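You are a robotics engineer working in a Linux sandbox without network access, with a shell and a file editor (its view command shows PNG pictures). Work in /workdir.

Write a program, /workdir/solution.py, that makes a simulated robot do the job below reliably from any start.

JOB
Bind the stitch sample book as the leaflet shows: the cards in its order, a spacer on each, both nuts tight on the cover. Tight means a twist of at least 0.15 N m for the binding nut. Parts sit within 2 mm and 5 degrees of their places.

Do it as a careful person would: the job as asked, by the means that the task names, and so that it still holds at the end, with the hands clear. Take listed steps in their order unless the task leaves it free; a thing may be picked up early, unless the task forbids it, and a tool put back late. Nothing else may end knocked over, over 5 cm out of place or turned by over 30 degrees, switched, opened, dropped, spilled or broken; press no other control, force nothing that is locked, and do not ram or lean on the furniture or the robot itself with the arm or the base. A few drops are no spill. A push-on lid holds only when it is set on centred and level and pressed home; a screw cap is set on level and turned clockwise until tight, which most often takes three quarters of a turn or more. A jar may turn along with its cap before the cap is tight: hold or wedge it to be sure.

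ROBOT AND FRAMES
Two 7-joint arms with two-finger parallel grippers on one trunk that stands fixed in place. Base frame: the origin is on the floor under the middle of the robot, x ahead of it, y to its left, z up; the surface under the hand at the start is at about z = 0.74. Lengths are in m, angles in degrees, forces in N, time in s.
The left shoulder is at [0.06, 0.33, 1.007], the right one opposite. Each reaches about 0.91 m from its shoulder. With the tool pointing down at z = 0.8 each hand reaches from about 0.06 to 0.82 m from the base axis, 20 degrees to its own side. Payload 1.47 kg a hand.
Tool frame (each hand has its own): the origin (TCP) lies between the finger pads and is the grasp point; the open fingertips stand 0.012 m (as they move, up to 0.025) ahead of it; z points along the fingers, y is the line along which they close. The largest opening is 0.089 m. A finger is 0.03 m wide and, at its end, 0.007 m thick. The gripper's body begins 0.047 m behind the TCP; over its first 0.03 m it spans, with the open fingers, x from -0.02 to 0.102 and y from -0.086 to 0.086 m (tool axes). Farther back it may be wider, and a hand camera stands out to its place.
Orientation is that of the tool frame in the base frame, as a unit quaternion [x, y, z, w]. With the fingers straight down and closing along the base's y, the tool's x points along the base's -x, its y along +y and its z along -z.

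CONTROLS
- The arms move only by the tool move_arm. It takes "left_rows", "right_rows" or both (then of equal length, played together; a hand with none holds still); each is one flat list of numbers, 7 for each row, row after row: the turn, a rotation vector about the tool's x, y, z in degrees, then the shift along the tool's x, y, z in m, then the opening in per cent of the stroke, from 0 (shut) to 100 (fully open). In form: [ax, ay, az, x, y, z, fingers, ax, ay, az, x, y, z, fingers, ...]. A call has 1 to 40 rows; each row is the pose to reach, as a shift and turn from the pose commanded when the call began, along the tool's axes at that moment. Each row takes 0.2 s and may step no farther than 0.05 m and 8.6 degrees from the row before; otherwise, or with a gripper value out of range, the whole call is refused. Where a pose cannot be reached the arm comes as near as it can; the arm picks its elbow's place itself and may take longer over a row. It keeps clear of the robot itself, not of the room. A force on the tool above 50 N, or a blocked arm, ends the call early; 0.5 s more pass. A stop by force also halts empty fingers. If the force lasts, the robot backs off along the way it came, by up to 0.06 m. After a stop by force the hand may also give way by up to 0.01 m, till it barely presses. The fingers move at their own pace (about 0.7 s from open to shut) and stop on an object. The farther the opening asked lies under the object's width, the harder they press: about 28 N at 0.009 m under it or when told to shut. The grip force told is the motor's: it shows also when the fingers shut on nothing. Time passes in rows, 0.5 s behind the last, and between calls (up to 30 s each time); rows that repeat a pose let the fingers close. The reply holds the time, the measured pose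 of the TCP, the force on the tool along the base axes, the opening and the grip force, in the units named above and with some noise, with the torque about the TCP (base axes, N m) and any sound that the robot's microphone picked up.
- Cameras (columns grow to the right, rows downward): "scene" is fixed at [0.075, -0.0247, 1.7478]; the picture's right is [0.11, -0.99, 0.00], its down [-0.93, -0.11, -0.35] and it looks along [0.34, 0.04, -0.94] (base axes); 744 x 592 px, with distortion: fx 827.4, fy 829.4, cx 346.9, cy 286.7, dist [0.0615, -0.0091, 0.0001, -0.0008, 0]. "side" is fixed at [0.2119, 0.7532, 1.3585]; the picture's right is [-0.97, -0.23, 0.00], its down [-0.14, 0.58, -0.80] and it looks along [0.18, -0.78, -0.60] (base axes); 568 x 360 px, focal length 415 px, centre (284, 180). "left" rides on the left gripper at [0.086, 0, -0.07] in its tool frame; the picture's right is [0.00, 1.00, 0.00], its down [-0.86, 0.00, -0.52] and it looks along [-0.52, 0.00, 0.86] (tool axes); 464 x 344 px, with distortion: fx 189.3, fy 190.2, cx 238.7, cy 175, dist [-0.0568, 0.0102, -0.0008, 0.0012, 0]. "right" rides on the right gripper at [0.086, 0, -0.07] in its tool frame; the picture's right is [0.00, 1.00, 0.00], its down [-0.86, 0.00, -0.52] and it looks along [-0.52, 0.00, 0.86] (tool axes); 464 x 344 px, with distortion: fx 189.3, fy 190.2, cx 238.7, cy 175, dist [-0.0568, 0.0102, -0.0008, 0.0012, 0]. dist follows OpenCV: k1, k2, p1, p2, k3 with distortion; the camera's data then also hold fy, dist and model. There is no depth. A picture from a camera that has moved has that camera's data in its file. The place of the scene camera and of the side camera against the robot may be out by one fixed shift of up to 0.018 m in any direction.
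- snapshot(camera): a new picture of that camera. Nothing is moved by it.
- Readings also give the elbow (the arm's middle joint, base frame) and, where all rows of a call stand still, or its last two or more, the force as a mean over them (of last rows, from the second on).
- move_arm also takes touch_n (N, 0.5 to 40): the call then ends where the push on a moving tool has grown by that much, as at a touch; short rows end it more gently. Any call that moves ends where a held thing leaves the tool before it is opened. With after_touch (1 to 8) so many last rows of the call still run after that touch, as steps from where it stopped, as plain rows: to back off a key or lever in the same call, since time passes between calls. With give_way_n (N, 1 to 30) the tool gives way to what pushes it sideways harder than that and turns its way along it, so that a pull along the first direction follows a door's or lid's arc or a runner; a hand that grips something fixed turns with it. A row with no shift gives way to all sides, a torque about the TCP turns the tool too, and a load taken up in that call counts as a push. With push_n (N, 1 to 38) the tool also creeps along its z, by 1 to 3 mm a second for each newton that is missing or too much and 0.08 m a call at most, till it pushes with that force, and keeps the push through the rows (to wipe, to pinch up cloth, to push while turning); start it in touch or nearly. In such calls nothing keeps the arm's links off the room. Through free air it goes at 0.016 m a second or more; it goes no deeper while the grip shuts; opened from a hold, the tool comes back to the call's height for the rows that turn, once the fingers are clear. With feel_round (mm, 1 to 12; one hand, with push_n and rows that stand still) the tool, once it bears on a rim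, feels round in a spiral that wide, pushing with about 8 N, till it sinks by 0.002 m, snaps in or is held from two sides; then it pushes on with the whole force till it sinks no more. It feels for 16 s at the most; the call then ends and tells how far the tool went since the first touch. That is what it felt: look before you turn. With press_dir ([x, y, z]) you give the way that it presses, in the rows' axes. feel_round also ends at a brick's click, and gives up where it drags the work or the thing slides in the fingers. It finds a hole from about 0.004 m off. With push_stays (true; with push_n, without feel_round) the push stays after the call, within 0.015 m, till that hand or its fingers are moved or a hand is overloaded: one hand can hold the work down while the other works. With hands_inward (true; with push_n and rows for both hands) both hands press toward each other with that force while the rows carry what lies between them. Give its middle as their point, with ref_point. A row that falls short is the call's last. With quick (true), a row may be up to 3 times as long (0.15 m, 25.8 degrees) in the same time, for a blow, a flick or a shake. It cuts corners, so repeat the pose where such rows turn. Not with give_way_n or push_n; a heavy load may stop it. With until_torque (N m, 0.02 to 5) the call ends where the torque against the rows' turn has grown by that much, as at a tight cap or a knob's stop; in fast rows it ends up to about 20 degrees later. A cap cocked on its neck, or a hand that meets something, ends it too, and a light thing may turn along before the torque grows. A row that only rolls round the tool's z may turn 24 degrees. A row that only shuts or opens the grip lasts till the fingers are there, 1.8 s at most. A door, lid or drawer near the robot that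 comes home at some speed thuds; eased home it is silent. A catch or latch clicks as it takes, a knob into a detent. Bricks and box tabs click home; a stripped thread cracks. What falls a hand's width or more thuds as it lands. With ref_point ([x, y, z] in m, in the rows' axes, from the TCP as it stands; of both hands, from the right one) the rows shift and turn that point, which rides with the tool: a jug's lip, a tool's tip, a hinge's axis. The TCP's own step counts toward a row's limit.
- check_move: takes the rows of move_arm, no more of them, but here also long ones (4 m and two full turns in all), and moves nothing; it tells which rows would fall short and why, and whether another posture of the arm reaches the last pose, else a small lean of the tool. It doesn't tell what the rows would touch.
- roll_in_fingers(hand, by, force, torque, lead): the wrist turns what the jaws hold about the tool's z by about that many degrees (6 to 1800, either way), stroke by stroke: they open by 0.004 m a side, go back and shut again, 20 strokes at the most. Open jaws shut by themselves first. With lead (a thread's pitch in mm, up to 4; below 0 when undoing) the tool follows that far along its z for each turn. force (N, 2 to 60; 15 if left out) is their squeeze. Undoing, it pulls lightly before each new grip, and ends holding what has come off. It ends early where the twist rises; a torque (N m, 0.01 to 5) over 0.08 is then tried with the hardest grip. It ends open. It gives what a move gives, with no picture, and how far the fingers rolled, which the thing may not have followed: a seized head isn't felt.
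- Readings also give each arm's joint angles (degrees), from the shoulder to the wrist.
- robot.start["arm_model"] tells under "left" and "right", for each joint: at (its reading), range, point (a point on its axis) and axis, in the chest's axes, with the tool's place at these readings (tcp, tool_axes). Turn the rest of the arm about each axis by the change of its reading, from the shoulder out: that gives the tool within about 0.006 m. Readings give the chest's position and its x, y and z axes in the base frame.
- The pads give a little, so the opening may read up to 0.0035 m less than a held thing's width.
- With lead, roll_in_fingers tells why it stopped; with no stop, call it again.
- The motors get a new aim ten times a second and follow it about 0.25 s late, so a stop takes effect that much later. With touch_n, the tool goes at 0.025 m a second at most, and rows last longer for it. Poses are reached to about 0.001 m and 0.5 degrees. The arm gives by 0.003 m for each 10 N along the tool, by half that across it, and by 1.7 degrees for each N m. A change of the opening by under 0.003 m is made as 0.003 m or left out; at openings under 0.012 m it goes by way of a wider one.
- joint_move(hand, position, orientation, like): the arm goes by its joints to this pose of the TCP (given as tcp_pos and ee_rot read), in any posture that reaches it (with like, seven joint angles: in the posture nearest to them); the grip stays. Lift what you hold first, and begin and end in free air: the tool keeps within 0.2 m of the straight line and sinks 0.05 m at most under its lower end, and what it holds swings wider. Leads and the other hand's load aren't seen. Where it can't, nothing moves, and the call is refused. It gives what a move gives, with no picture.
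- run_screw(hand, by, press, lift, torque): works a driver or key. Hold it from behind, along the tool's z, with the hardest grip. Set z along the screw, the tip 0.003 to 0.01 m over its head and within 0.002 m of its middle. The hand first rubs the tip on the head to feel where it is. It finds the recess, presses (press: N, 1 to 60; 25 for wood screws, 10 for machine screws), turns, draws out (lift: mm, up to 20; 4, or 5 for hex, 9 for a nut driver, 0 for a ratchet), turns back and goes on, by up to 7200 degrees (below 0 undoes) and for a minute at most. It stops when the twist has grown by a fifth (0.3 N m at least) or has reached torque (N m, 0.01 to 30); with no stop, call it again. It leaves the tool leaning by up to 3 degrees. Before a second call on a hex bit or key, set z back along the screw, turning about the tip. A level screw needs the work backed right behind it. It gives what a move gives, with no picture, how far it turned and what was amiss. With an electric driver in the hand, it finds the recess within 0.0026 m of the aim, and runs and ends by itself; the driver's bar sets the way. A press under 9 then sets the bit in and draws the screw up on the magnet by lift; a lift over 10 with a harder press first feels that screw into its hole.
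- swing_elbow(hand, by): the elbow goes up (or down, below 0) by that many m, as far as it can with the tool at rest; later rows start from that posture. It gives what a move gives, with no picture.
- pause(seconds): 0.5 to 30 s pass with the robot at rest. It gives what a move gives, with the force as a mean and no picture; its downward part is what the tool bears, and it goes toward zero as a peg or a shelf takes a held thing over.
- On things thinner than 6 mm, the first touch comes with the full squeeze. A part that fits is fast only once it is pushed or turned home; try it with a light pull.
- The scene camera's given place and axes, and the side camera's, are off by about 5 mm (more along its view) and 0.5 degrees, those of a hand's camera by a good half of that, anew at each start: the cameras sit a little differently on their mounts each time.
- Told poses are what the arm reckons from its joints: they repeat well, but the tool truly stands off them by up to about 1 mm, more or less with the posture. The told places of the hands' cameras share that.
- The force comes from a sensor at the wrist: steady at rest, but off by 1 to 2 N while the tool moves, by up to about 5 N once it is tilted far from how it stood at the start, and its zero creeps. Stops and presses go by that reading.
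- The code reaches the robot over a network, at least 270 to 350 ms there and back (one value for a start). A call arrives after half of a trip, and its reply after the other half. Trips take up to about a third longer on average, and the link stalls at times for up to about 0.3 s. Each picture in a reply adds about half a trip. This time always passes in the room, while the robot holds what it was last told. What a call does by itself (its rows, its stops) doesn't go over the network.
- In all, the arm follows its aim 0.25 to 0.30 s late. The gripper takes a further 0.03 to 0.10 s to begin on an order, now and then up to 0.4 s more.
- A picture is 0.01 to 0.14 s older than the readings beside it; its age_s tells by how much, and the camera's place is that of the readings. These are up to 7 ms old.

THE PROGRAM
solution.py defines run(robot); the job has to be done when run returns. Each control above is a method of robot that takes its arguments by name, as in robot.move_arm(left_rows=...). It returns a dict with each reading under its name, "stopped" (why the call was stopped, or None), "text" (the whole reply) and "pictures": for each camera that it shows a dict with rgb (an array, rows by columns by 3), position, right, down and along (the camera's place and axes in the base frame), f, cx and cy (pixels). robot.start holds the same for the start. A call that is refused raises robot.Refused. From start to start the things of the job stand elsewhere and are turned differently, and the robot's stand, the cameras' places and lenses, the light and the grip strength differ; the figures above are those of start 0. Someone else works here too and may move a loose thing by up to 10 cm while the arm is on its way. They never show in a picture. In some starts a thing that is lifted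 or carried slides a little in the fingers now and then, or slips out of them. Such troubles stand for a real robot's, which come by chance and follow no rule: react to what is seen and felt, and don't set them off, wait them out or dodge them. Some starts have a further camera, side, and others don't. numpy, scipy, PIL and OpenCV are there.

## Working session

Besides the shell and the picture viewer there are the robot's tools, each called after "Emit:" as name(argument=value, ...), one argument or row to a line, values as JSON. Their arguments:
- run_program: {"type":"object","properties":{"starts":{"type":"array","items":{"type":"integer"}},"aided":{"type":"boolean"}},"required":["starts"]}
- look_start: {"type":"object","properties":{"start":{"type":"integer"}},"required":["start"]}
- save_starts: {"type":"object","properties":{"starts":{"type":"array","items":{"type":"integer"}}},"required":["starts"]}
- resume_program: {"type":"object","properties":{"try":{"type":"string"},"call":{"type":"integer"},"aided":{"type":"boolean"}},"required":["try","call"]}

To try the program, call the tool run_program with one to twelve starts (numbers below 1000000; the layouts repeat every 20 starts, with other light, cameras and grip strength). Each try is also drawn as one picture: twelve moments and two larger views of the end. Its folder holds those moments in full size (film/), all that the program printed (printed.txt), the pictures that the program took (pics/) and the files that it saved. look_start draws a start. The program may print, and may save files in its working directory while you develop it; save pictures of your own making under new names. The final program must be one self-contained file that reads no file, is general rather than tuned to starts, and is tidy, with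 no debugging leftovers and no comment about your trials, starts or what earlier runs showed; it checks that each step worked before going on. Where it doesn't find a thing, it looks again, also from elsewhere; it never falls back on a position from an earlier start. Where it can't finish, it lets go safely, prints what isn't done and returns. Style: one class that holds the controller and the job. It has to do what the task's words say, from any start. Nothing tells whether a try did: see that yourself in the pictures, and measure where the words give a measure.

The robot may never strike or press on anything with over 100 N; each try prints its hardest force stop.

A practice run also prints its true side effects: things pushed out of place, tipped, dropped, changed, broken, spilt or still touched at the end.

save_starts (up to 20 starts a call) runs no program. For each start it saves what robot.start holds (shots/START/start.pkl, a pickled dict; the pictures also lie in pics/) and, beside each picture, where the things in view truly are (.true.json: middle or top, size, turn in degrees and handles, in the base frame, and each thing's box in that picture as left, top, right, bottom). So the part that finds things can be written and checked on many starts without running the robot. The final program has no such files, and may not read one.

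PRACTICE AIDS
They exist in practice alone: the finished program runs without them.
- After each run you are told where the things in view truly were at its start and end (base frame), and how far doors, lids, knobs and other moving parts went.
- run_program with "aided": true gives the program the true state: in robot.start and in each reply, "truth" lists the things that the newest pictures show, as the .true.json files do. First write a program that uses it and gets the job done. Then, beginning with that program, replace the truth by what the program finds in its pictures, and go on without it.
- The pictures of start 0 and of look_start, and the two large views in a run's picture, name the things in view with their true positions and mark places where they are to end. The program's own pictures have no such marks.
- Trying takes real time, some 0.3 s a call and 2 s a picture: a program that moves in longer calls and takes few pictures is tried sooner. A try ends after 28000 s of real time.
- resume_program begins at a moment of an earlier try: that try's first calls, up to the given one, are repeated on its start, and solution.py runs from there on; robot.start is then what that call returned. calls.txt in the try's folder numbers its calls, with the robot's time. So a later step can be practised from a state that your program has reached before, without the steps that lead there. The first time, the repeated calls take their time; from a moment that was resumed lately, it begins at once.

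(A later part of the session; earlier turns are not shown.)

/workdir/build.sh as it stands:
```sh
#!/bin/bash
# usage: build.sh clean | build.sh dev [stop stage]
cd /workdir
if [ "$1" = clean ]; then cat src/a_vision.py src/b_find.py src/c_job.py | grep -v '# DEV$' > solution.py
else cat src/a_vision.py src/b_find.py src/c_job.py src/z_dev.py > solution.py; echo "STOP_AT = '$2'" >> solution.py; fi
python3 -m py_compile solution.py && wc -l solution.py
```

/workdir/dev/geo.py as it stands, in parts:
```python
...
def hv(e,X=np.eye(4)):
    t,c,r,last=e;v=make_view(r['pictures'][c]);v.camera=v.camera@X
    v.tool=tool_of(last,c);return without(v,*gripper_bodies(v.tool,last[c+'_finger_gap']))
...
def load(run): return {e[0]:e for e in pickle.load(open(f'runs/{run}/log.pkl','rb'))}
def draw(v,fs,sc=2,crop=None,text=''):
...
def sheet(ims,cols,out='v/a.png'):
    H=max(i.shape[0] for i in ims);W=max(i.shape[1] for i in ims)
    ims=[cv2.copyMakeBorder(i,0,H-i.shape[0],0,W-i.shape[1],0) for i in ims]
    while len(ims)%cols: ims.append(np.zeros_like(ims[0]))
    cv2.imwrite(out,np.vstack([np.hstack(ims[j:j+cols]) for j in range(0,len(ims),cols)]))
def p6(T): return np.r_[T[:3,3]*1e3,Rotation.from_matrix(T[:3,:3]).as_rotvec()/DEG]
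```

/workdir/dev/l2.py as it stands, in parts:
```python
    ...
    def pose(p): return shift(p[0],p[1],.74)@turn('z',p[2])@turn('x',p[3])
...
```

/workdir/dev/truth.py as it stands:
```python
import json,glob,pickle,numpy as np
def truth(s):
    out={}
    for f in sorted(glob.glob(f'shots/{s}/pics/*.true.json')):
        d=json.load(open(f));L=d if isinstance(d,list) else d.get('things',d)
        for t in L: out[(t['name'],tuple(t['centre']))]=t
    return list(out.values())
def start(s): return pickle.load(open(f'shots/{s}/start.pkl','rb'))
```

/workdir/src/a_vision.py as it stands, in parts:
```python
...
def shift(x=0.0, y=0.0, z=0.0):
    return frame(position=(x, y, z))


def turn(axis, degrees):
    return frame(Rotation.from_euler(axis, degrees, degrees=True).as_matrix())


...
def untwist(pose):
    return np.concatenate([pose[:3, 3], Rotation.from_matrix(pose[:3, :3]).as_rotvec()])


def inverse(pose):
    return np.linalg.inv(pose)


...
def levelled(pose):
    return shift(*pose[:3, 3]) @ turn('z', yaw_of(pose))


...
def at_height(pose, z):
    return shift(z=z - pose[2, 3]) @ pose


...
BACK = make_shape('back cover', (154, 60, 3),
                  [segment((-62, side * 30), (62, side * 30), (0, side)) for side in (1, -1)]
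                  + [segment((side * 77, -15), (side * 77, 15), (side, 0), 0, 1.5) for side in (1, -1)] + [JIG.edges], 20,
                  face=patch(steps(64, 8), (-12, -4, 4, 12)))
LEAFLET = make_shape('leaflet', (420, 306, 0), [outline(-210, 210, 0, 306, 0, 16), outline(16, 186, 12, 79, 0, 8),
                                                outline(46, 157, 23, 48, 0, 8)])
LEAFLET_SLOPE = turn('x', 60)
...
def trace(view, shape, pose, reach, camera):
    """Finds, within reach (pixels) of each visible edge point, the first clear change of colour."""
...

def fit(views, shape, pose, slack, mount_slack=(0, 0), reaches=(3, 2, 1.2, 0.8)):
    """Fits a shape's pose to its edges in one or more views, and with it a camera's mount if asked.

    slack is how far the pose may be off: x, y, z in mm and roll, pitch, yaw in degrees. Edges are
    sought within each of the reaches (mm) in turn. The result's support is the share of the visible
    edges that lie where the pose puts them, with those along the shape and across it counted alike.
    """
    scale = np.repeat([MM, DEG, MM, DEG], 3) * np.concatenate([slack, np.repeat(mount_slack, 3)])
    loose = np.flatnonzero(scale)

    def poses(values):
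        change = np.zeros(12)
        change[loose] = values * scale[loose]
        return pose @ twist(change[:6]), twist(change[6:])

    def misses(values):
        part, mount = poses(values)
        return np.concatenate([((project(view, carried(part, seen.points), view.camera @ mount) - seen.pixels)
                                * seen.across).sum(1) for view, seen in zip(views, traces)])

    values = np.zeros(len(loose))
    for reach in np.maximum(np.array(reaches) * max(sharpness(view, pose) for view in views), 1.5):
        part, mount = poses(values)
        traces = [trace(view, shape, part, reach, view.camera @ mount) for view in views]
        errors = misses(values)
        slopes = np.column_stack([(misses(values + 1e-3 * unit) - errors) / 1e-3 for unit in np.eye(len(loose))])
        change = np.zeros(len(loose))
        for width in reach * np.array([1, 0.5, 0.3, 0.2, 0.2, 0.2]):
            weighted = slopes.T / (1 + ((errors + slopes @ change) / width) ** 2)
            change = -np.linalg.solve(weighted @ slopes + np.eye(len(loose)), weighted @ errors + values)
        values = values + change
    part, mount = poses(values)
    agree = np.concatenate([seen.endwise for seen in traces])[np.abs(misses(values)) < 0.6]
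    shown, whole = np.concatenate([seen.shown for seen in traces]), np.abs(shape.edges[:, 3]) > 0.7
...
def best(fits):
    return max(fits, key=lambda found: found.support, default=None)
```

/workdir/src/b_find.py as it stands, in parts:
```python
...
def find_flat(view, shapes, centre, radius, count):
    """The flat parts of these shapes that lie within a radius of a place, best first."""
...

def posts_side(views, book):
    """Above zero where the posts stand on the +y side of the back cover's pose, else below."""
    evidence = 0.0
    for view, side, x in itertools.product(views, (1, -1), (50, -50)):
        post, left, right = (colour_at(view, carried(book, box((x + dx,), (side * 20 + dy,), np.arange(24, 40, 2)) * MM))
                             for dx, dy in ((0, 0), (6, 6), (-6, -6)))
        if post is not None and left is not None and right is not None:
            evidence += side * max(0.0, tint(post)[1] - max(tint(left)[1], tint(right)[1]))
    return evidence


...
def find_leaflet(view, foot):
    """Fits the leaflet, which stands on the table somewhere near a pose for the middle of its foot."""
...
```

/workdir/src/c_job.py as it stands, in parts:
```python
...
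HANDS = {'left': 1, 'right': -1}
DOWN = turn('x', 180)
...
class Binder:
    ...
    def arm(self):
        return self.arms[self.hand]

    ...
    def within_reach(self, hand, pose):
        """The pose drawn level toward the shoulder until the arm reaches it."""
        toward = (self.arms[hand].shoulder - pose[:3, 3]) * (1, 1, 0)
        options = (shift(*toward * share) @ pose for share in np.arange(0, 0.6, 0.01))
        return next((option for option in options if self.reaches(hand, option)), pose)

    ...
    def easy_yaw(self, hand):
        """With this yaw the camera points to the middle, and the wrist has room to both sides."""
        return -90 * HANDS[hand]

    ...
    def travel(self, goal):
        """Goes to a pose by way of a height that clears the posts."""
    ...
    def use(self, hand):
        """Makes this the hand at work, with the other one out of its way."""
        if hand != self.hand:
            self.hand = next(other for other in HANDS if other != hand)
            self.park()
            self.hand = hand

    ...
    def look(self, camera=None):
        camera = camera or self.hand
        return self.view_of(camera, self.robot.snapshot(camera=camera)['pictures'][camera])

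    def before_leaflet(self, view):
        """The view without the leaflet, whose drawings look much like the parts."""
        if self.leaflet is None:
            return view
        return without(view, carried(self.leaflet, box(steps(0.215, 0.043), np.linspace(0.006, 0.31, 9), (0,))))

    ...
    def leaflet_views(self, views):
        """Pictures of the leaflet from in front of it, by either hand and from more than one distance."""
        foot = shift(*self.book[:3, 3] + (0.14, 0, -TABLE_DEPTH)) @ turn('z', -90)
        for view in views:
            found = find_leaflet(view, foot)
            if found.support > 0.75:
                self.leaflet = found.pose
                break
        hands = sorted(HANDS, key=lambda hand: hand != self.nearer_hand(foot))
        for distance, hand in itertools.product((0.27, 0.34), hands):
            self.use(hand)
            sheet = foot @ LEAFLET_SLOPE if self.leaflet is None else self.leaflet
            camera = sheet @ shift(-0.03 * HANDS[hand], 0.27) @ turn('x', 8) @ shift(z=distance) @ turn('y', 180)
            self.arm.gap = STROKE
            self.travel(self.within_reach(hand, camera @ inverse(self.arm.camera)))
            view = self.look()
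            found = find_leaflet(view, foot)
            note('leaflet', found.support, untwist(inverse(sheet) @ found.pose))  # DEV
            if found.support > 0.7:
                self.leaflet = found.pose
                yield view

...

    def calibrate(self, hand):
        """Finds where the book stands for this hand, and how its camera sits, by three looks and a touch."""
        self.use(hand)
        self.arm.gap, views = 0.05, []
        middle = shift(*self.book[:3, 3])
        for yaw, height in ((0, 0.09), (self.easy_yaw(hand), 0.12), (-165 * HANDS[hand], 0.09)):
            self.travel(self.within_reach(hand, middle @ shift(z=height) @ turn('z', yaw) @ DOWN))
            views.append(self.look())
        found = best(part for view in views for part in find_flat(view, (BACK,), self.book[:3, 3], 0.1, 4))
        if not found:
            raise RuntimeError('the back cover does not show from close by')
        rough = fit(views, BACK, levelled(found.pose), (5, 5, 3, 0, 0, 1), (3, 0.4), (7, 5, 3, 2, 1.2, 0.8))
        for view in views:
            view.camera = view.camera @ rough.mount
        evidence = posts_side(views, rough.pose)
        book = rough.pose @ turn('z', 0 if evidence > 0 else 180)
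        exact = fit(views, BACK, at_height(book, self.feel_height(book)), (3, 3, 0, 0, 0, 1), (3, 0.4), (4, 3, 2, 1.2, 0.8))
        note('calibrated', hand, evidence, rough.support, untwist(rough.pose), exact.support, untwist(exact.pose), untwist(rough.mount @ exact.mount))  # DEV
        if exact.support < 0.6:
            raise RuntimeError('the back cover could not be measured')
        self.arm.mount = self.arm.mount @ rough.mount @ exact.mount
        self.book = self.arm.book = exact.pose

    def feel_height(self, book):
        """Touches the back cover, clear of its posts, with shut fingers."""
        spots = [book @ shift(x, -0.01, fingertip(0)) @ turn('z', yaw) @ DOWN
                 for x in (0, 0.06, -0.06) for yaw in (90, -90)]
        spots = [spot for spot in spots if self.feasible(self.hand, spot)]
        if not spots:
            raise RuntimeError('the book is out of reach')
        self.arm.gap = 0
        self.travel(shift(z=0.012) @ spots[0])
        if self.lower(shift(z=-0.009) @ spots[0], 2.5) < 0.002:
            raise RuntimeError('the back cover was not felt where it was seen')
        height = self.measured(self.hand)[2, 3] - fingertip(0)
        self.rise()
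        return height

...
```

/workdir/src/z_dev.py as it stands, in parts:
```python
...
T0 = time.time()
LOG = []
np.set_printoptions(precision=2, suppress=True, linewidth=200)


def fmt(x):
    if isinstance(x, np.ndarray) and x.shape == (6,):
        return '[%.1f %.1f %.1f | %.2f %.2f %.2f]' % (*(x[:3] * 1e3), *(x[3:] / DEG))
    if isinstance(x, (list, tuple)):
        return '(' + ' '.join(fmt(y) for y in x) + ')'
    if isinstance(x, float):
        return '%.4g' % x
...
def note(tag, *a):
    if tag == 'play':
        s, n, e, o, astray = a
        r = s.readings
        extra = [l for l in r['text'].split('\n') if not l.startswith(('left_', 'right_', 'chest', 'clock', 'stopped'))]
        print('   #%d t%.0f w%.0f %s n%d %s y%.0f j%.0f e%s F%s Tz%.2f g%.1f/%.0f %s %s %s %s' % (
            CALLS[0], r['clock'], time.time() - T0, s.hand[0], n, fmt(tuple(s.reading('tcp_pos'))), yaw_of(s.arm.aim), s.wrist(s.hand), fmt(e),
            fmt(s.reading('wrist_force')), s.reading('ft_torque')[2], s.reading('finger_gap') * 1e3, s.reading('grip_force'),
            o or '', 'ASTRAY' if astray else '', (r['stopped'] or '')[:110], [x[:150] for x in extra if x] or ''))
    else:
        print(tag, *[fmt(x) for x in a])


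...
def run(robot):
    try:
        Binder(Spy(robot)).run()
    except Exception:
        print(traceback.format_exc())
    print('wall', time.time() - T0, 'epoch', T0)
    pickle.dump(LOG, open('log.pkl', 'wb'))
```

```bash
cd /workdir; cat dev/geo.py; ls runs/007_start0 runs/007_start0/pics; head -c 2500 runs/007_start0/printed.txt
```

```text
import sys,pickle,time
exec(''.join(open('src/'+n).read() for n in('a_vision.py','b_find.py','c_job.py','z_dev.py')))
sys.path.insert(0,'dev')
from truth import *
np.set_printoptions(precision=2,suppress=True,linewidth=150)
def tool_of(r,h): return frame(Rotation.from_quat(r[h+'_ee_rot']).as_matrix(),r[h+'_tcp_pos'])
def hv(e,X=np.eye(4)):
    t,c,r,last=e;v=make_view(r['pictures'][c]);v.camera=v.camera@X
    v.tool=tool_of(last,c);return without(v,*gripper_bodies(v.tool,last[c+'_finger_gap']))
def sv(s,c):
    r=start(s);v=make_view(r['pictures'][c])
    return without(v,*gripper_bodies(tool_of(r,c),r[c+'_finger_gap'])) if c in('left','right') else v
def load(run): return {e[0]:e for e in pickle.load(open(f'runs/{run}/log.pkl','rb'))}
def draw(v,fs,sc=2,crop=None,text=''):
    im=v.rgb.copy();im=255*(im/255)**.75;im[v.free==0]=im[v.free==0]*.7+(25,0,25)
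    im=cv2.resize(np.clip(im,0,255).astype(np.uint8)[...,::-1],None,fx=sc,fy=sc,interpolation=cv2.INTER_CUBIC)
    for f in fs:
        px=seen_edges(v,f.shape.edges,f.shape.wall,f.pose,v.camera)[1]
        for p in px: cv2.circle(im,tuple(np.round((p+.5)*sc-.5).astype(int)),0 if sc<2 else 1,(0,0,255),-1)
        if hasattr(f,'support'): cv2.putText(im,'%.2f'%f.support,tuple((px.mean(0)*sc).astype(int)),0,.45,(0,255,255),1)
    if crop: im=im[int(crop[2]*sc):int(crop[3]*sc),int(crop[0]*sc):int(crop[1]*sc)]
    im=np.ascontiguousarray(im);cv2.putText(im,text,(3,14),0,.5,(0,255,0),1)
    return im
def sheet(ims,cols,out='v/a.png'):
    H=max(i.shape[0] for i in ims);W=max(i.shape[1] for i in ims)
    ims=[cv2.copyMakeBorder(i,0,H-i.shape[0],0,W-i.shape[1],0) for i in ims]
    while len(ims)%cols: ims.append(np.zeros_like(ims[0]))
    cv2.imwrite(out,np.vstack([np.hstack(ims[j:j+cols]) for j in range(0,len(ims),cols)]))
def p6(T): return np.r_[T[:3,3]*1e3,Rotation.from_matrix(T[:3,:3]).as_rotvec()/DEG]
runs/007_start0:
calls.txt
film
film.png
log.pkl
pics
printed.txt
solution.py

runs/007_start0/pics:
000_left.json
000_left.png
000_right.json
000_right.png
000_scene.json
000_scene.png
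000_side.json
000_side.png
004_left.json
004_left.png
008_right.json
008_right.png
012_right.json
012_right.png
015_right.json
015_right.png
017_right.json
017_right.png
025_left.json
025_left.png
028_left.json
028_left.png
030_left.json
030_left.png
   #1 t5 w9 r n12 (0.3194 -0.3902 1.01) y90 j-70 e[-0.2 -0.6 0.2 | -0.32 -0.16 0.00] F(-0.3 0.1 -0.3) Tz0.00 g88.8/0    ["right joints allow a turn about the tool's z of: [260.0, -160.0]"]
   #2 t8 w12 l n7 (0.6579 0.0096 1.078) y179 j135 e[0.4 -0.9 0.0 | -0.04 0.17 -0.05] F(-0.3 -0.1 0) Tz0.01 g88.8/0    ["left joints allow a turn about the tool's z of: [40.0, -350.0]"]
   #3 PIC 0 left
leaflet 0.699 [8.8 -17.8 19.4 | -0.72 2.56 0.59]
   #4 t13 w22 l n17 (0.3197 0.3897 1.01) y-90 j82 e[0.3 0.3 0.3 | 0.16 -0.00 0.08] F(-0.1 0.1 -0.3) Tz-0.01 g88.8/0    ["left joints allow a turn about the tool's z of: [160.0, -360.0]"]
   #5 t18 w27 r n16 (0.6576 -0.0486 1.078) y179 j-143 e[-0.2 -0.3 0.4 | 0.02 0.40 -0.12] F(-0.3 -0.2 -0.5) Tz0.03 g88.8/0    ["right joints allow a turn about the tool's z of: [360.0, -40.0]"]
   #6 PIC 1 right
leaflet 0.7614 [8.5 -16.0 11.8 | -0.86 2.37 0.49]
shares ((1 0 0.05 0 0.05) (0 1 0.06 0 0) (0 0 0.83 0 0) (0 0 0.02 1 0.07) (0 0 0.04 0 0.87))
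order ((-0.26 -0.47) (-0.28 0.15) (0.12 0.69) (0.19 -0.31) (0.42 0.04))
   #7 t31 w49 r n26 (0.5503 0.0075 0.8566) y13 j-1 e[0.1 0.0 -0.5 | 0.14 0.18 0.38] F(-0.2 0.4 0.1) Tz0.02 g50.1/0    ["right joints allow a turn about the tool's z of: [190.0, -190.0]"]
   #8 t32 w51 r n2 (0.5425 0.0125 0.8389) y0 j10 e[0.5 -0.7 0.1 | 0.23 0.00 -0.11] F(0.2 0.2 0.1) Tz0.00 g50.1/0    ["right joints allow a turn about the tool's z of: [170.0, -200.0]"]
   #9 PIC 2 right
   #10 t36 w56 r n12 (0.542 0.012 0.8685) y90 j-72 e[0.2 0.0 0.5 | -0.08 -0.08 -0.16] F(-0.1 -0.1 -0.2) Tz0.01 g50.1/0    ["right joints allow a turn about the tool's z of: [260.0, -120.0]"]
   #11 PIC 3 right
   #12 t39 w61 r n10 (0.5416 0.0116 0.8385) y165 j-141 e[0.3 -0.3 0.5 | 0.01 0.11 -0.18] F(0.1 -0.4 -0.4) Tz0.02 g50.1/0    ["right joints allow a turn about the tool's z of: [340.0, -40.0]"]
   #13 PIC 4 right
   #14 t46 w70 r n23 (0.5133 0.01 0.784) y0 j8 e[0.0 0.0 -0.3 | 0.00 -0.11 0.03] F(-0.1 -0.1 -0.1) Tz0.01 g0.0/23    ["right joints allow a turn about the tool's z of: [170.0, -210.0]"]
   #15 t48 w74 r n11 (0.5136 0.0097 0.7741) y0 j8 e[0.3 0.3 0.1 | -0.00 0.01 0.03] F(0.3 -0.2 0) Tz0.02 g0.0/22 {'touch_n': 2.5}  stopped in row 7 (right hand): the force on the tool changed by as much as was asked; the commanded pose now l ["right joints allow a turn about the tool's z of: [170.0, -210.0]"]
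   #16 t50 w76 r n5 (0.513 0.0102 0.8361) y0 j10 e[-0.3 -0.2 -0.1 | -0.00 0.01 0.03] F(0 -0.1 0) Tz0.01 g0.0/23    ["right joints allow a tu
```

```bash
cd /workdir; cat > dev/c1.py <<'E'
exec(open('dev/geo.py').read())
ims=[]
for run,ids,bk in (('007_start0',(5,6,7),(0.523,0.01)),('007_start14',(1,2,3),(0.623,-0.14))):
    L=load(run); views=[hv(L[i]) for i in ids]
    true=shift(*bk,0.75)@turn('z',-90)
    for v in views:
        fs=find_flat(v,(BACK,),true[:3,3],0.1,4)
        print(run,[(round(f.support,2),p6(f.pose)) for f in fs])
        ims.append(draw(v,[SimpleNamespace(shape=BACK,pose=true)],1.3))
sheet(ims,3)
E
python3 dev/c1.py
```

```text
007_start0 [(0.85, array([525.11,  11.95, 752.42,  -0.27,  -0.37,  90.15]))]
007_start0 [(0.83, array([523.99,   8.3 , 752.19,  -1.66,  -2.03,  89.95]))]
007_start0 [(0.79, array([521.38,   8.59, 752.37,   0.2 ,  -0.61,  90.18]))]
007_start14 [(0.91, array([ 627.77, -137.07,  751.41,   -0.24,   -0.41,   90.2 ]))]
007_start14 [(0.95, array([ 621.63, -135.15,  751.54,   -0.06,    0.03,   90.12]))]
007_start14 [(0.83, array([ 619.56, -140.55,  751.69,   -0.17,    0.64,   90.04]))]
```

View /workdir/v/a.png

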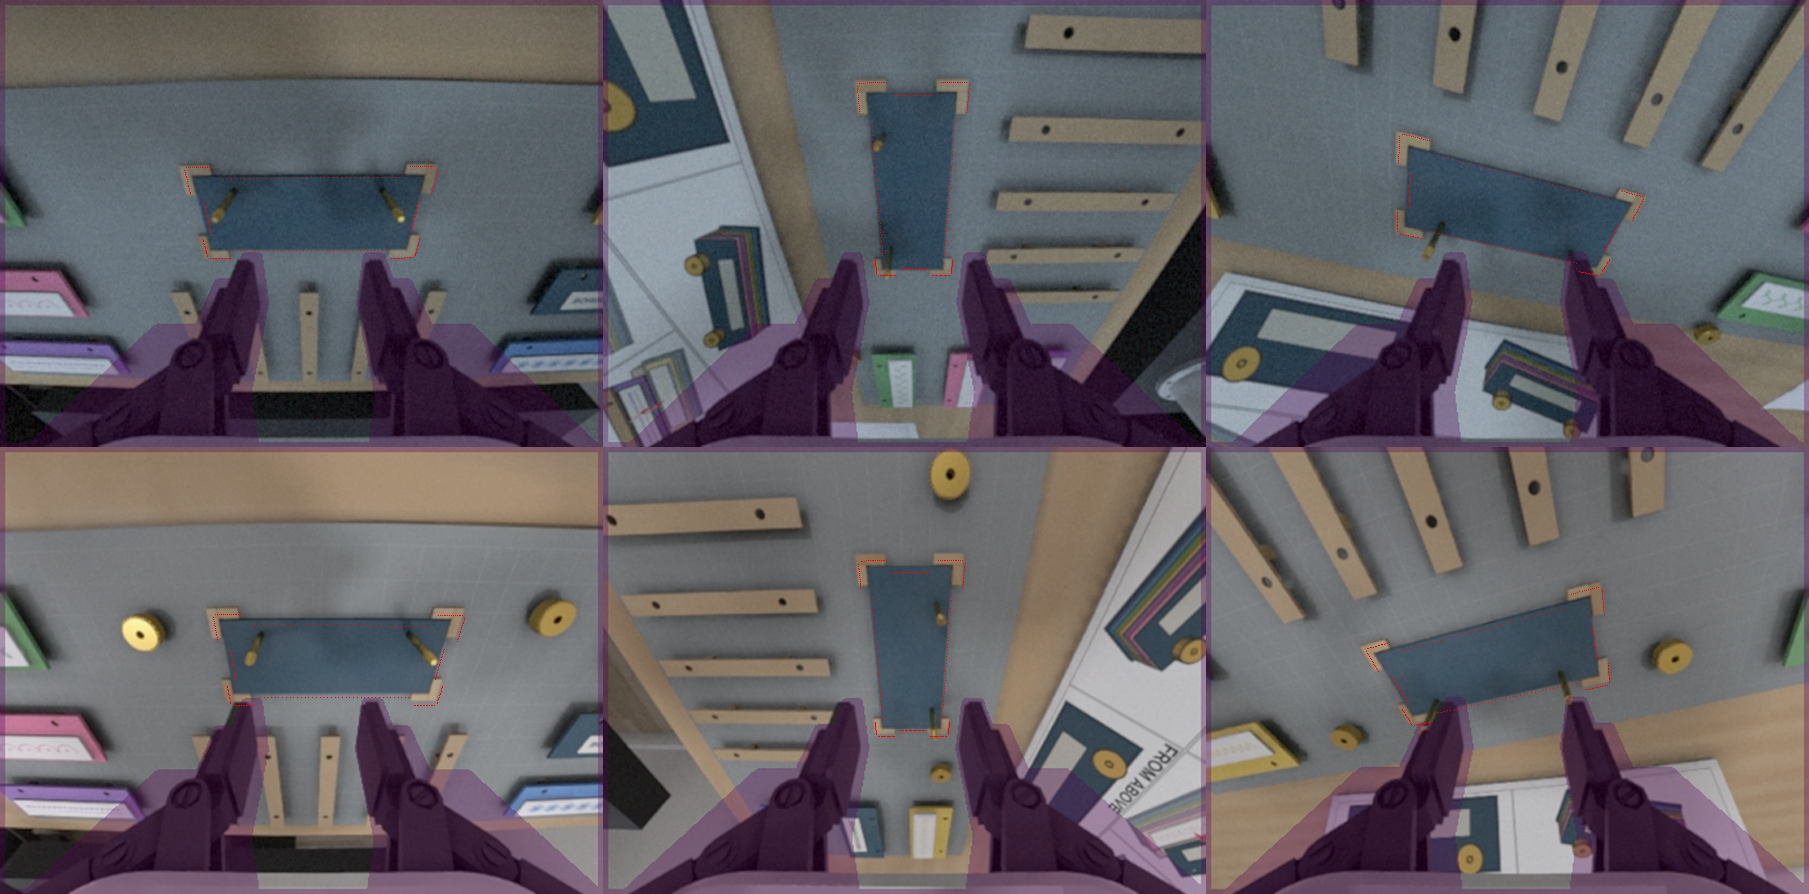

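```bash
cd /workdir; python3 - <<'E'
import re
p='src/a_vision.py';s=open(p).read()
s=s.replace('''def fit(views, shape, pose, slack, mount_slack=(0, 0), reaches=(3, 2, 1.2, 0.8)):''','''def fit(views, shape, pose, slack, mount_slack=(0, 0), reaches=(3, 2, 1.2, 0.8), seeds=None):''')
s=s.replace('''    sought within each of the reaches (mm) in turn. The result's support is the share of the visible
    edges that lie where the pose puts them, with those along the shape and across it counted alike.
''','''    sought within each of the reaches (mm) in turn, at first round the seeds, if each view has its
    own idea of the pose. The result's support is the share of the visible edges that lie where
    the pose puts them, with those along the shape and across it counted alike.
''')
s=s.replace('''        traces = [trace(view, shape, part, reach, view.camera @ mount) for view in views]
        errors = misses(values)
''','''        traces = [trace(view, shape, seed, reach, view.camera @ mount)
                  for view, seed in zip(views, seeds or [part] * len(views))]
        errors, seeds = misses(values), None
''')
open(p,'w').write(s)
E
cat > dev/c1.py <<'E'
exec(open('dev/geo.py').read())
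ims=[]
for run,ids,bk in (('007_start0',(2,3,4),(0.523,0.01)),('007_start0',(5,6,7),(0.523,0.01)),('007_start14',(1,2,3),(0.623,-0.14)),('007_start13',(1,2,3),(0.473,.06)),('007_start13',(4,5,6),(0.473,.06))):
    L=load(run); views=[hv(L[i]) for i in ids]
    true=shift(*bk,0.75)@turn('z',-90)
    seeds=[best(find_flat(v,(BACK,),true[:3,3],0.1,4)).pose for v in views]
    seeds=[s if s[:3,0]@true[:3,0]>0 else s@turn('z',180) for s in seeds]
    rough=fit(views,BACK,levelled(seeds[0]),(5,5,3,0,0,1),(3,.4),(2,2,1.2,.8),seeds)
    ex=fit(views,BACK,at_height(rough.pose,.7499),(5,5,0,0,0,1),(3,.4),(2,2,1.2,.8),seeds)
    for f in rough,ex: print(run,round(f.support,2),p6(f.pose),p6(f.mount))
for run,i,bk in (('007_start0',0,(0.542,0.01)),('007_start0',1,(0.542,0.01)),('007_start14',0,(0.623,-0.12)),('007_start13',0,(0.473,.06))):
    v=hv(load(run)[i]); f=find_leaflet(v,shift(bk[0]+.14,bk[1],.74)@turn('z',-90)); print(f.support,p6(f.pose@inverse(LEAFLET_SLOPE)))
    g=fit([v],LEAFLET,f.pose,(4,4,4,1,1,1));print('   ',g.support,p6(g.pose@inverse(LEAFLET_SLOPE)))
    ims.append(draw(v,[f],2))
sheet(ims,2)
E
python3 dev/c1.py
```

```text
007_start0 0.85 [523.24  10.05 747.36   0.     0.   -89.85] [ 0.86 -1.1  -0.46 -0.17  0.16  0.07]
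007_start0 0.85 [523.24  10.03 749.9    0.     0.   -89.85] [ 0.91  0.12 -2.6  -0.2   0.15  0.06]
007_start0 0.81 [523.06  10.74 752.71   0.     0.   -89.89] [ 0.85  0.94  0.94 -0.31  0.09  0.01]
007_start0 0.81 [523.06  10.72 749.9    0.     0.   -89.89] [ 0.86 -0.44  3.31 -0.29  0.08  0.02]
007_start14 0.87 [ 623.99 -139.46  751.79    0.      0.    -89.81] [ 1.28  2.49  1.9  -0.31  0.3   0.11]
007_start14 0.87 [ 623.98 -139.46  749.9     0.      0.    -89.82] [ 1.27  1.54  3.5  -0.3   0.3   0.12]
007_start13 0.88 [472.92  59.69 749.43   0.     0.   -89.73] [ 1.    0.74  0.51 -0.11 -0.04 -0.07]
007_start13 0.89 [472.92  59.7  749.9    0.     0.   -89.73] [ 0.99  0.96  0.11 -0.11 -0.04 -0.06]
007_start13 0.84 [473.88  60.37 748.74  -0.    -0.   -90.36] [ 1.61 -2.55 -1.43  0.02  0.31  0.16]
007_start13 0.84 [473.89  60.37 749.9   -0.    -0.   -90.34] [ 1.6  -2.   -2.41  0.01  0.31  0.14]
0.6990021377678244 [642.2  -29.45 741.39   0.62   0.08 -88.66]
    0.6936864550123236 [642.19 -29.75 741.3    0.69   0.09 -88.58]
0.750737694102418 [649.71 -29.03 739.42   0.49   0.18 -88.94]
    0.7289725414469155 [649.63 -29.21 739.46   0.49   0.22 -88.88]
0.7887179618797919 [ 756.26 -166.16  740.14    0.03    0.19  -95.32]
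    0.7655152808560856 [ 756.12 -165.68  740.24   -0.01    0.23  -95.43]
0.8211226608993472 [628.56  11.12 737.49  -0.58  -0.41 -88.99]
    0.8073734277593311 [628.51  11.16 737.51  -0.61  -0.41 -89.01]
```

View /workdir/v/a.png

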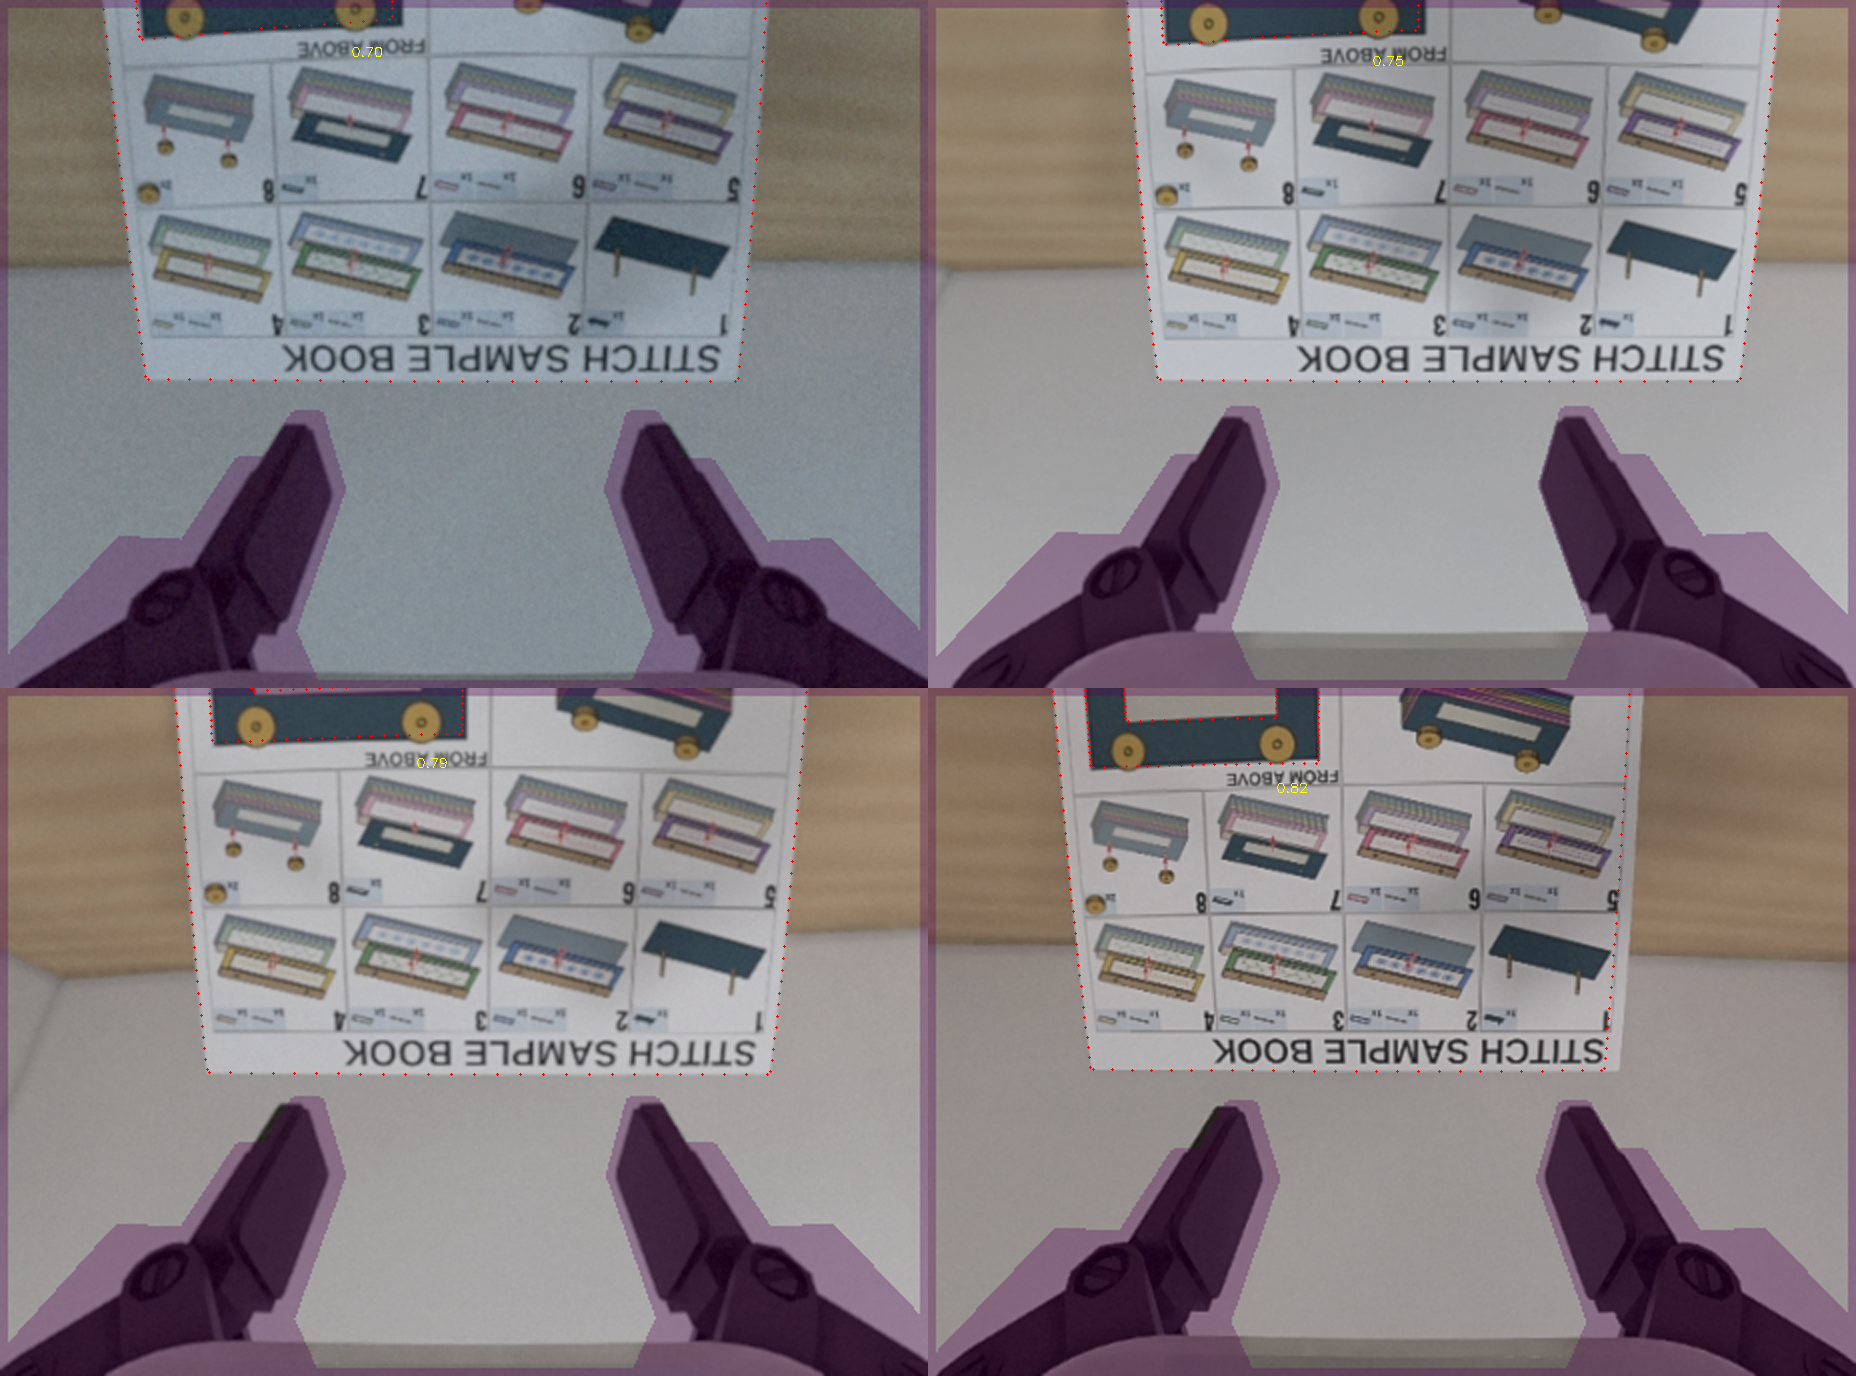

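```bash
cd /workdir; python3 - <<'E'
p='src/c_job.py';s=open(p).read()
old=s[s.index("    def calibrate(self, hand):"):s.index("    def feel_height(self, book):")]
new='''    def book_views(self, hand):
        """Three pictures of the back cover with the hand turned three ways, and its pose by each of them."""
        for lift in (0, 0.02, 0.04):
            views, poses = [], []
            for yaw, height in ((0, 0.09), (self.easy_yaw(hand), 0.12), (-165 * HANDS[hand], 0.09)):
                self.travel(self.within_reach(hand, shift(*self.book[:3, 3]) @ shift(z=height + lift) @ turn('z', yaw) @ DOWN))
                view = self.look()
                found = best(find_flat(self.before_leaflet(view), (BACK,), self.book[:3, 3], 0.12, 5))
                if not found:
                    break
                reverse = found.pose[:3, 0] @ self.book[:3, 0] < 0
                self.book = at_height(levelled(found.pose), self.book[2, 3]) @ turn('z', 180 * reverse)
                views.append(view)
                poses.append(found.pose @ turn('z', 180 * reverse))
            else:
                return views, poses
        raise RuntimeError('the back cover does not show from close by')

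    def calibrate(self, hand):
        """Finds where the book stands for this hand, and how its camera sits, by three looks and a touch."""
        self.use(hand)
        self.arm.gap = 0.05
        views, poses = self.book_views(hand)
        rough = fit(views, BACK, self.book, (5, 5, 3, 0, 0, 1), (3, 0.4), (2, 2, 1.2, 0.8), poses)
        side = turn('z', 0 if posts_side(views, poses) > 0 else 180)
        book = at_height(rough.pose, self.feel_height(rough.pose @ side))
        exact = fit(views, BACK, book, (3, 3, 0, 0, 0, 1), (3, 0.4), (2, 2, 1.2, 0.8), poses)
        note('calibrated', hand, posts_side(views, poses), rough.support, untwist(rough.pose), exact.support, untwist(exact.pose), untwist(exact.mount))  # DEV
        if exact.support < 0.6:
            raise RuntimeError('the back cover could not be measured')
        self.arm.mount = self.arm.mount @ exact.mount
        self.book = self.arm.book = exact.pose @ side

'''
s=s.replace(old,new)
s=s.replace("            if found.support > 0.7:\n                self.leaflet = found.pose\n                yield view","            if found.support > 0.55:\n                self.leaflet = found.pose\n                yield view")
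open(p,'w').write(s)
p='src/b_find.py';s=open(p).read()
s=s.replace('''def posts_side(views, book):
    """Above zero where the posts stand on the +y side of the back cover's pose, else below."""
    evidence = 0.0
    for view, side, x in itertools.product(views, (1, -1), (50, -50)):''','''def posts_side(views, poses):
    """Above zero where the posts stand on the +y side of the back cover's pose in each view, else below."""
    evidence = 0.0
    for (view, book), side, x in itertools.product(zip(views, poses), (1, -1), (50, -50)):''')
open(p,'w').write(s)
p='src/z_dev.py';s=open(p).read()
s=s.replace("LOG = []\n","LOG = []\nOUT = []\nreal_print = print\n\n\ndef print(*a):\n    OUT.append(' '.join(str(x) for x in a))\n\n\n",1)
s=s.replace("if not l.startswith(('left_', 'right_', 'chest', 'clock', 'stopped'))","if not l.startswith(('left_', 'right_', 'chest', 'clock', 'stopped', 'left joints', 'right joints'))")
s=s.replace("(r['stopped'] or '')[:110]","(r['stopped'] or '').replace('the force on the tool changed by as much as was asked','TOUCH').split('; the commanded')[0][:110]")
s=s.replace("    pickle.dump(LOG, open('log.pkl', 'wb'))","""    pickle.dump(LOG, open('log.pkl', 'wb'))
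    open('trace.txt', 'w').write('\\n'.join(OUT) + '\\n')
    real_print('\\n'.join(l[:400] for l in OUT if l.startswith(('Stopped', 'The book', 'Traceback', 'wall'))))""")
open(p,'w').write(s)
E
./build.sh dev ''; cat > dev/c2.py <<'E'
exec(open('dev/geo.py').read())
for run,ids,bk in (('007_start0',(2,3,4),(0.523,0.01)),('007_start0',(5,6,7),(0.523,0.01)),('007_start14',(1,2,3),(0.623,-0.14)),('007_start13',(1,2,3),(0.473,.06)),('007_start13',(4,5,6),(0.473,.06))):
    L=load(run); views=[hv(L[i]) for i in ids]
    true=shift(*bk,0.75)@turn('z',-90)
    seeds=[best(find_flat(v,(BACK,),true[:3,3],0.12,5)).pose for v in views]
    seeds=[s if s[:3,0]@true[:3,0]>0 else s@turn('z',180) for s in seeds]
    real_print([posts_side([v],[s]) for v,s in zip(views,seeds)])
E
python3 dev/c2.py; sed -i 's/^sys.path.insert/print=real_print\nsys.path.insert/' dev/geo.py
```

```text
1399 solution.py
[np.float32(1.4031268), np.float32(1.2901413), np.float32(0.749938)]
[np.float32(1.7341924), np.float32(1.0341896), np.float32(0.6463176)]
[np.float32(1.8211863), np.float32(1.1366524), np.float32(0.6974976)]
[np.float32(1.9074447), np.float32(1.0631174), np.float32(1.1092403)]
[np.float32(1.5667045), np.float32(0.97884357), 0.0]
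```

Emit:
run_program(
  starts=[0,14,2,17],
)

```text
start 0: the program ran to its end; ended at 387 s after 214 calls; force stops 0; side effects: none; picture: runs/008_start0/film.png
truly, at the start (base frame, m): sample card middle [0.348, -0.275, 0.758], turned -90.0 degrees; spacer strip middle [0.38, 0.12, 0.756], turned 0.0 degrees; sample card middle [0.548, 0.295, 0.758], turned -90.0 degrees; spacer strip middle [0.38, 0.065, 0.756], turned 0.0 degrees; sample card middle [0.548, -0.275, 0.758], turned -90.0 degrees; spacer strip middle [0.38, 0.01, 0.756], turned 0.0 degrees; sample card middle [0.348, 0.295, 0.758], turned -90.0 degrees; spacer strip middle [0.38, -0.045, 0.756], turned 0.0 degrees; sample card middle [0.448, 0.295, 0.758], turned -90.0 degrees; spacer strip middle [0.38, -0.1, 0.756], turned 0.0 degrees; front cover middle [0.448, -0.275, 0.756], turned -90.0 degrees; binding nut middle [0.604, 0.235, 0.752], turned -105.0 degrees; binding nut middle [0.335, -0.134, 0.752], turned -99.0 degrees; book parts board middle [0.448, 0.01, 0.747], turned -90.0 degrees; sample book leaflet middle [0.747, -0.022, 0.873], turned -90.0 degrees; back cover middle [0.523, 0.01, 0.768], turned -90.0 degrees
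truly, at the end (base frame, m): sample card middle [0.524, 0.011, 0.753], turned -90.0 degrees; spacer strip middle [0.544, 0.011, 0.766], turned -90.0 degrees; sample card middle [0.548, 0.295, 0.758], turned -90.0 degrees; spacer strip middle [0.544, 0.01, 0.763], turned 90.0 degrees; sample card middle [0.548, -0.275, 0.758], turned -90.0 degrees; spacer strip middle [0.544, 0.01, 0.76], turned 90.0 degrees; sample card middle [0.348, 0.295, 0.758], turned -90.0 degrees; spacer strip middle [0.544, 0.01, 0.757], turned 90.0 degrees; sample card middle [0.448, 0.295, 0.758], turned -90.0 degrees; spacer strip middle [0.543, 0.011, 0.754], turned 90.0 degrees; front cover middle [0.448, -0.275, 0.756], turned -90.0 degrees; binding nut middle [0.604, 0.235, 0.752], turned -105.0 degrees; binding nut middle [0.335, -0.134, 0.752], turned -99.0 degrees
Stopped because a spacer would not go onto the posts. Not done: spacer 1, card 2, spacer 2, card 3, spacer 3, card 4, spacer 4, card 5, spacer 5, the front cover, the first nut, the second nut, trying the first nut again.
wall 766.5526442527771 epoch 1798130855.88315

start 14: the program ran to its end; ended at 438 s after 237 calls; force stops 0; side effects: none; picture: runs/008_start14/film.png
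truly, at the start (base frame, m): sample card middle [0.448, -0.425, 0.758], turned -90.0 degrees; spacer strip middle [0.48, -0.03, 0.756], turned 0.0 degrees; sample card middle [0.648, 0.145, 0.758], turned -90.0 degrees; spacer strip middle [0.48, -0.085, 0.756], turned 0.0 degrees; sample card middle [0.648, -0.425, 0.758], turned -90.0 degrees; spacer strip middle [0.48, -0.14, 0.756], turned 0.0 degrees; sample card middle [0.448, 0.145, 0.758], turned -90.0 degrees; spacer strip middle [0.48, -0.195, 0.756], turned 0.0 degrees; sample card middle [0.548, 0.145, 0.758], turned -90.0 degrees; spacer strip middle [0.48, -0.25, 0.756], turned 0.0 degrees; front cover middle [0.548, -0.425, 0.756], turned -90.0 degrees; binding nut middle [0.647, -0.012, 0.752], turned -56.0 degrees; binding nut middle [0.657, -0.283, 0.752], turned 30.0 degrees; book parts board middle [0.548, -0.14, 0.747], turned -90.0 degrees; back cover middle [0.623, -0.14, 0.768], turned -90.0 degrees
truly, at the end (base frame, m): sample card middle [0.623, -0.14, 0.753], turned -90.0 degrees; spacer strip middle [0.644, -0.14, 0.763], turned -90.0 degrees; sample card middle [0.648, 0.145, 0.758], turned -90.0 degrees; spacer strip middle [0.645, -0.14, 0.76], turned -90.0 degrees; sample card middle [0.648, -0.425, 0.758], turned -90.0 degrees; spacer strip middle [0.644, -0.14, 0.757], turned 89.0 degrees; sample card middle [0.448, 0.145, 0.758], turned -90.0 degrees; spacer strip middle [0.624, -0.139, 0.757], turned 90.0 degrees; sample card middle [0.548, 0.145, 0.758], turned -90.0 degrees; spacer strip middle [0.643, -0.14, 0.754], turned 90.0 degrees; front cover middle [0.548, -0.425, 0.756], turned -90.0 degrees; binding nut middle [0.647, -0.012, 0.752], turned -56.0 degrees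; binding nut middle [0.657, -0.283, 0.752], turned 30.0 degrees; book parts board middle [0.548, -0.14, 0.747], turned -90.0 degrees
Stopped because a spacer would not go onto the posts. Not done: spacer 1, card 2, spacer 2, card 3, spacer 3, card 4, spacer 4, card 5, spacer 5, the front cover, the first nut, the second nut, trying the first nut again.
wall 818.2407355308533 epoch 1798130855.694371

start 2: the program ran to its end; ended at 370 s after 200 calls; force stops 0; side effects: none; picture: runs/008_start2/film.png
truly, at the start (base frame, m): sample card middle [0.398, -0.375, 0.758], turned -90.0 degrees; spacer strip middle [0.43, 0.02, 0.756], turned 0.0 degrees; sample card middle [0.598, 0.195, 0.758], turned -90.0 degrees; spacer strip middle [0.43, -0.035, 0.756], turned 0.0 degrees; sample card middle [0.598, -0.375, 0.758], turned -90.0 degrees; spacer strip middle [0.43, -0.09, 0.756], turned 0.0 degrees; sample card middle [0.398, 0.195, 0.758], turned -90.0 degrees; spacer strip middle [0.43, -0.145, 0.756], turned 0.0 degrees; sample card middle [0.498, 0.195, 0.758], turned -90.0 degrees; spacer strip middle [0.43, -0.2, 0.756], turned 0.0 degrees; front cover middle [0.498, -0.375, 0.756], turned -90.0 degrees; binding nut middle [0.665, 0.117, 0.749], turned 150.0 degrees; binding nut middle [0.398, -0.257, 0.752], turned 63.0 degrees; book parts board middle [0.498, -0.09, 0.747], turned -90.0 degrees; back cover middle [0.573, -0.09, 0.768], turned -90.0 degrees; sample book leaflet middle [0.821, -0.174, 0.873], turned -91.0 degrees
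truly, at the end (base frame, m): sample card middle [0.574, -0.089, 0.753], turned -90.0 degrees; spacer strip middle [0.595, -0.09, 0.766], turned 90.0 degrees; sample card middle [0.598, 0.195, 0.758], turned -90.0 degrees; spacer strip middle [0.593, -0.09, 0.763], turned 90.0 degrees; sample card middle [0.598, -0.375, 0.758], turned -90.0 degrees; spacer strip middle [0.593, -0.089, 0.76], turned 90.0 degrees; sample card middle [0.398, 0.195, 0.758], turned -90.0 degrees; spacer strip middle [0.594, -0.09, 0.757], turned 90.0 degrees; sample card middle [0.498, 0.195, 0.758], turned -90.0 degrees; spacer strip middle [0.594, -0.089, 0.754], turned 90.0 degrees; front cover middle [0.498, -0.375, 0.756], turned -90.0 degrees; binding nut middle [0.665, 0.117, 0.749], turned 150.0 degrees; binding nut middle [0.398, -0.257, 0.752], turned 63.0 degrees; book parts board middle [0.498, -0.09, 0.747], turned -90.0 degrees
Stopped because a spacer would not go onto the posts. Not done: spacer 1, card 2, spacer 2, card 3, spacer 3, card 4, spacer 4, card 5, spacer 5, the front cover, the first nut, the second nut, trying the first nut again.
wall 732.5350189208984 epoch 1798130857.2890337

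start 17: the program ran to its end; ended at 455 s after 253 calls; force stops 0; side effects: none; picture: runs/008_start17/film.png
truly, at the start (base frame, m): sample card middle [0.448, -0.225, 0.758], turned -90.0 degrees; spacer strip middle [0.48, 0.17, 0.756], turned 0.0 degrees; sample card middle [0.648, 0.345, 0.758], turned -90.0 degrees; spacer strip middle [0.48, 0.115, 0.756], turned 0.0 degrees; sample card middle [0.648, -0.225, 0.758], turned -90.0 degrees; spacer strip middle [0.48, 0.06, 0.756], turned 0.0 degrees; sample card middle [0.448, 0.345, 0.758], turned -90.0 degrees; spacer strip middle [0.48, 0.005, 0.756], turned 0.0 degrees; sample card middle [0.548, 0.345, 0.758], turned -90.0 degrees; spacer strip middle [0.48, -0.05, 0.756], turned 0.0 degrees; front cover middle [0.548, -0.225, 0.756], turned -90.0 degrees; binding nut middle [0.692, 0.071, 0.752], turned 116.0 degrees; binding nut middle [0.734, -0.153, 0.746], turned 103.0 degrees; book parts board middle [0.548, 0.06, 0.747], turned -90.0 degrees; back cover middle [0.623, 0.06, 0.768], turned -90.0 degrees
truly, at the end (base frame, m): sample card middle [0.625, 0.059, 0.753], turned -90.0 degrees; spacer strip middle [0.48, 0.17, 0.756], turned 0.0 degrees; sample card middle [0.624, 0.059, 0.761], turned -90.0 degrees; spacer strip middle [0.48, 0.115, 0.756], turned 0.0 degrees; sample card middle [0.648, -0.225, 0.758], turned -90.0 degrees; spacer strip middle [0.48, 0.06, 0.756], turned 0.0 degrees; sample card middle [0.448, 0.345, 0.758], turned -90.0 degrees; spacer strip middle [0.644, 0.059, 0.754], turned 90.0 degrees; sample card middle [0.548, 0.345, 0.758], turned -90.0 degrees; spacer strip middle [0.587, 0.028, 0.757], turned 72.0 degrees; front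 cover middle [0.548, -0.225, 0.756], turned -90.0 degrees; binding nut middle [0.692, 0.071, 0.752], turned 116.0 degrees; binding nut middle [0.734, -0.153, 0.746], turned 103.0 degrees
Stopped because a card would not go onto the posts. Not done: card 2, spacer 2, card 3, spacer 3, card 4, spacer 4, card 5, spacer 5, the front cover, the first nut, the second nut, trying the first nut again.
wall 787.0841693878174 epoch 1798130855.6939218
```

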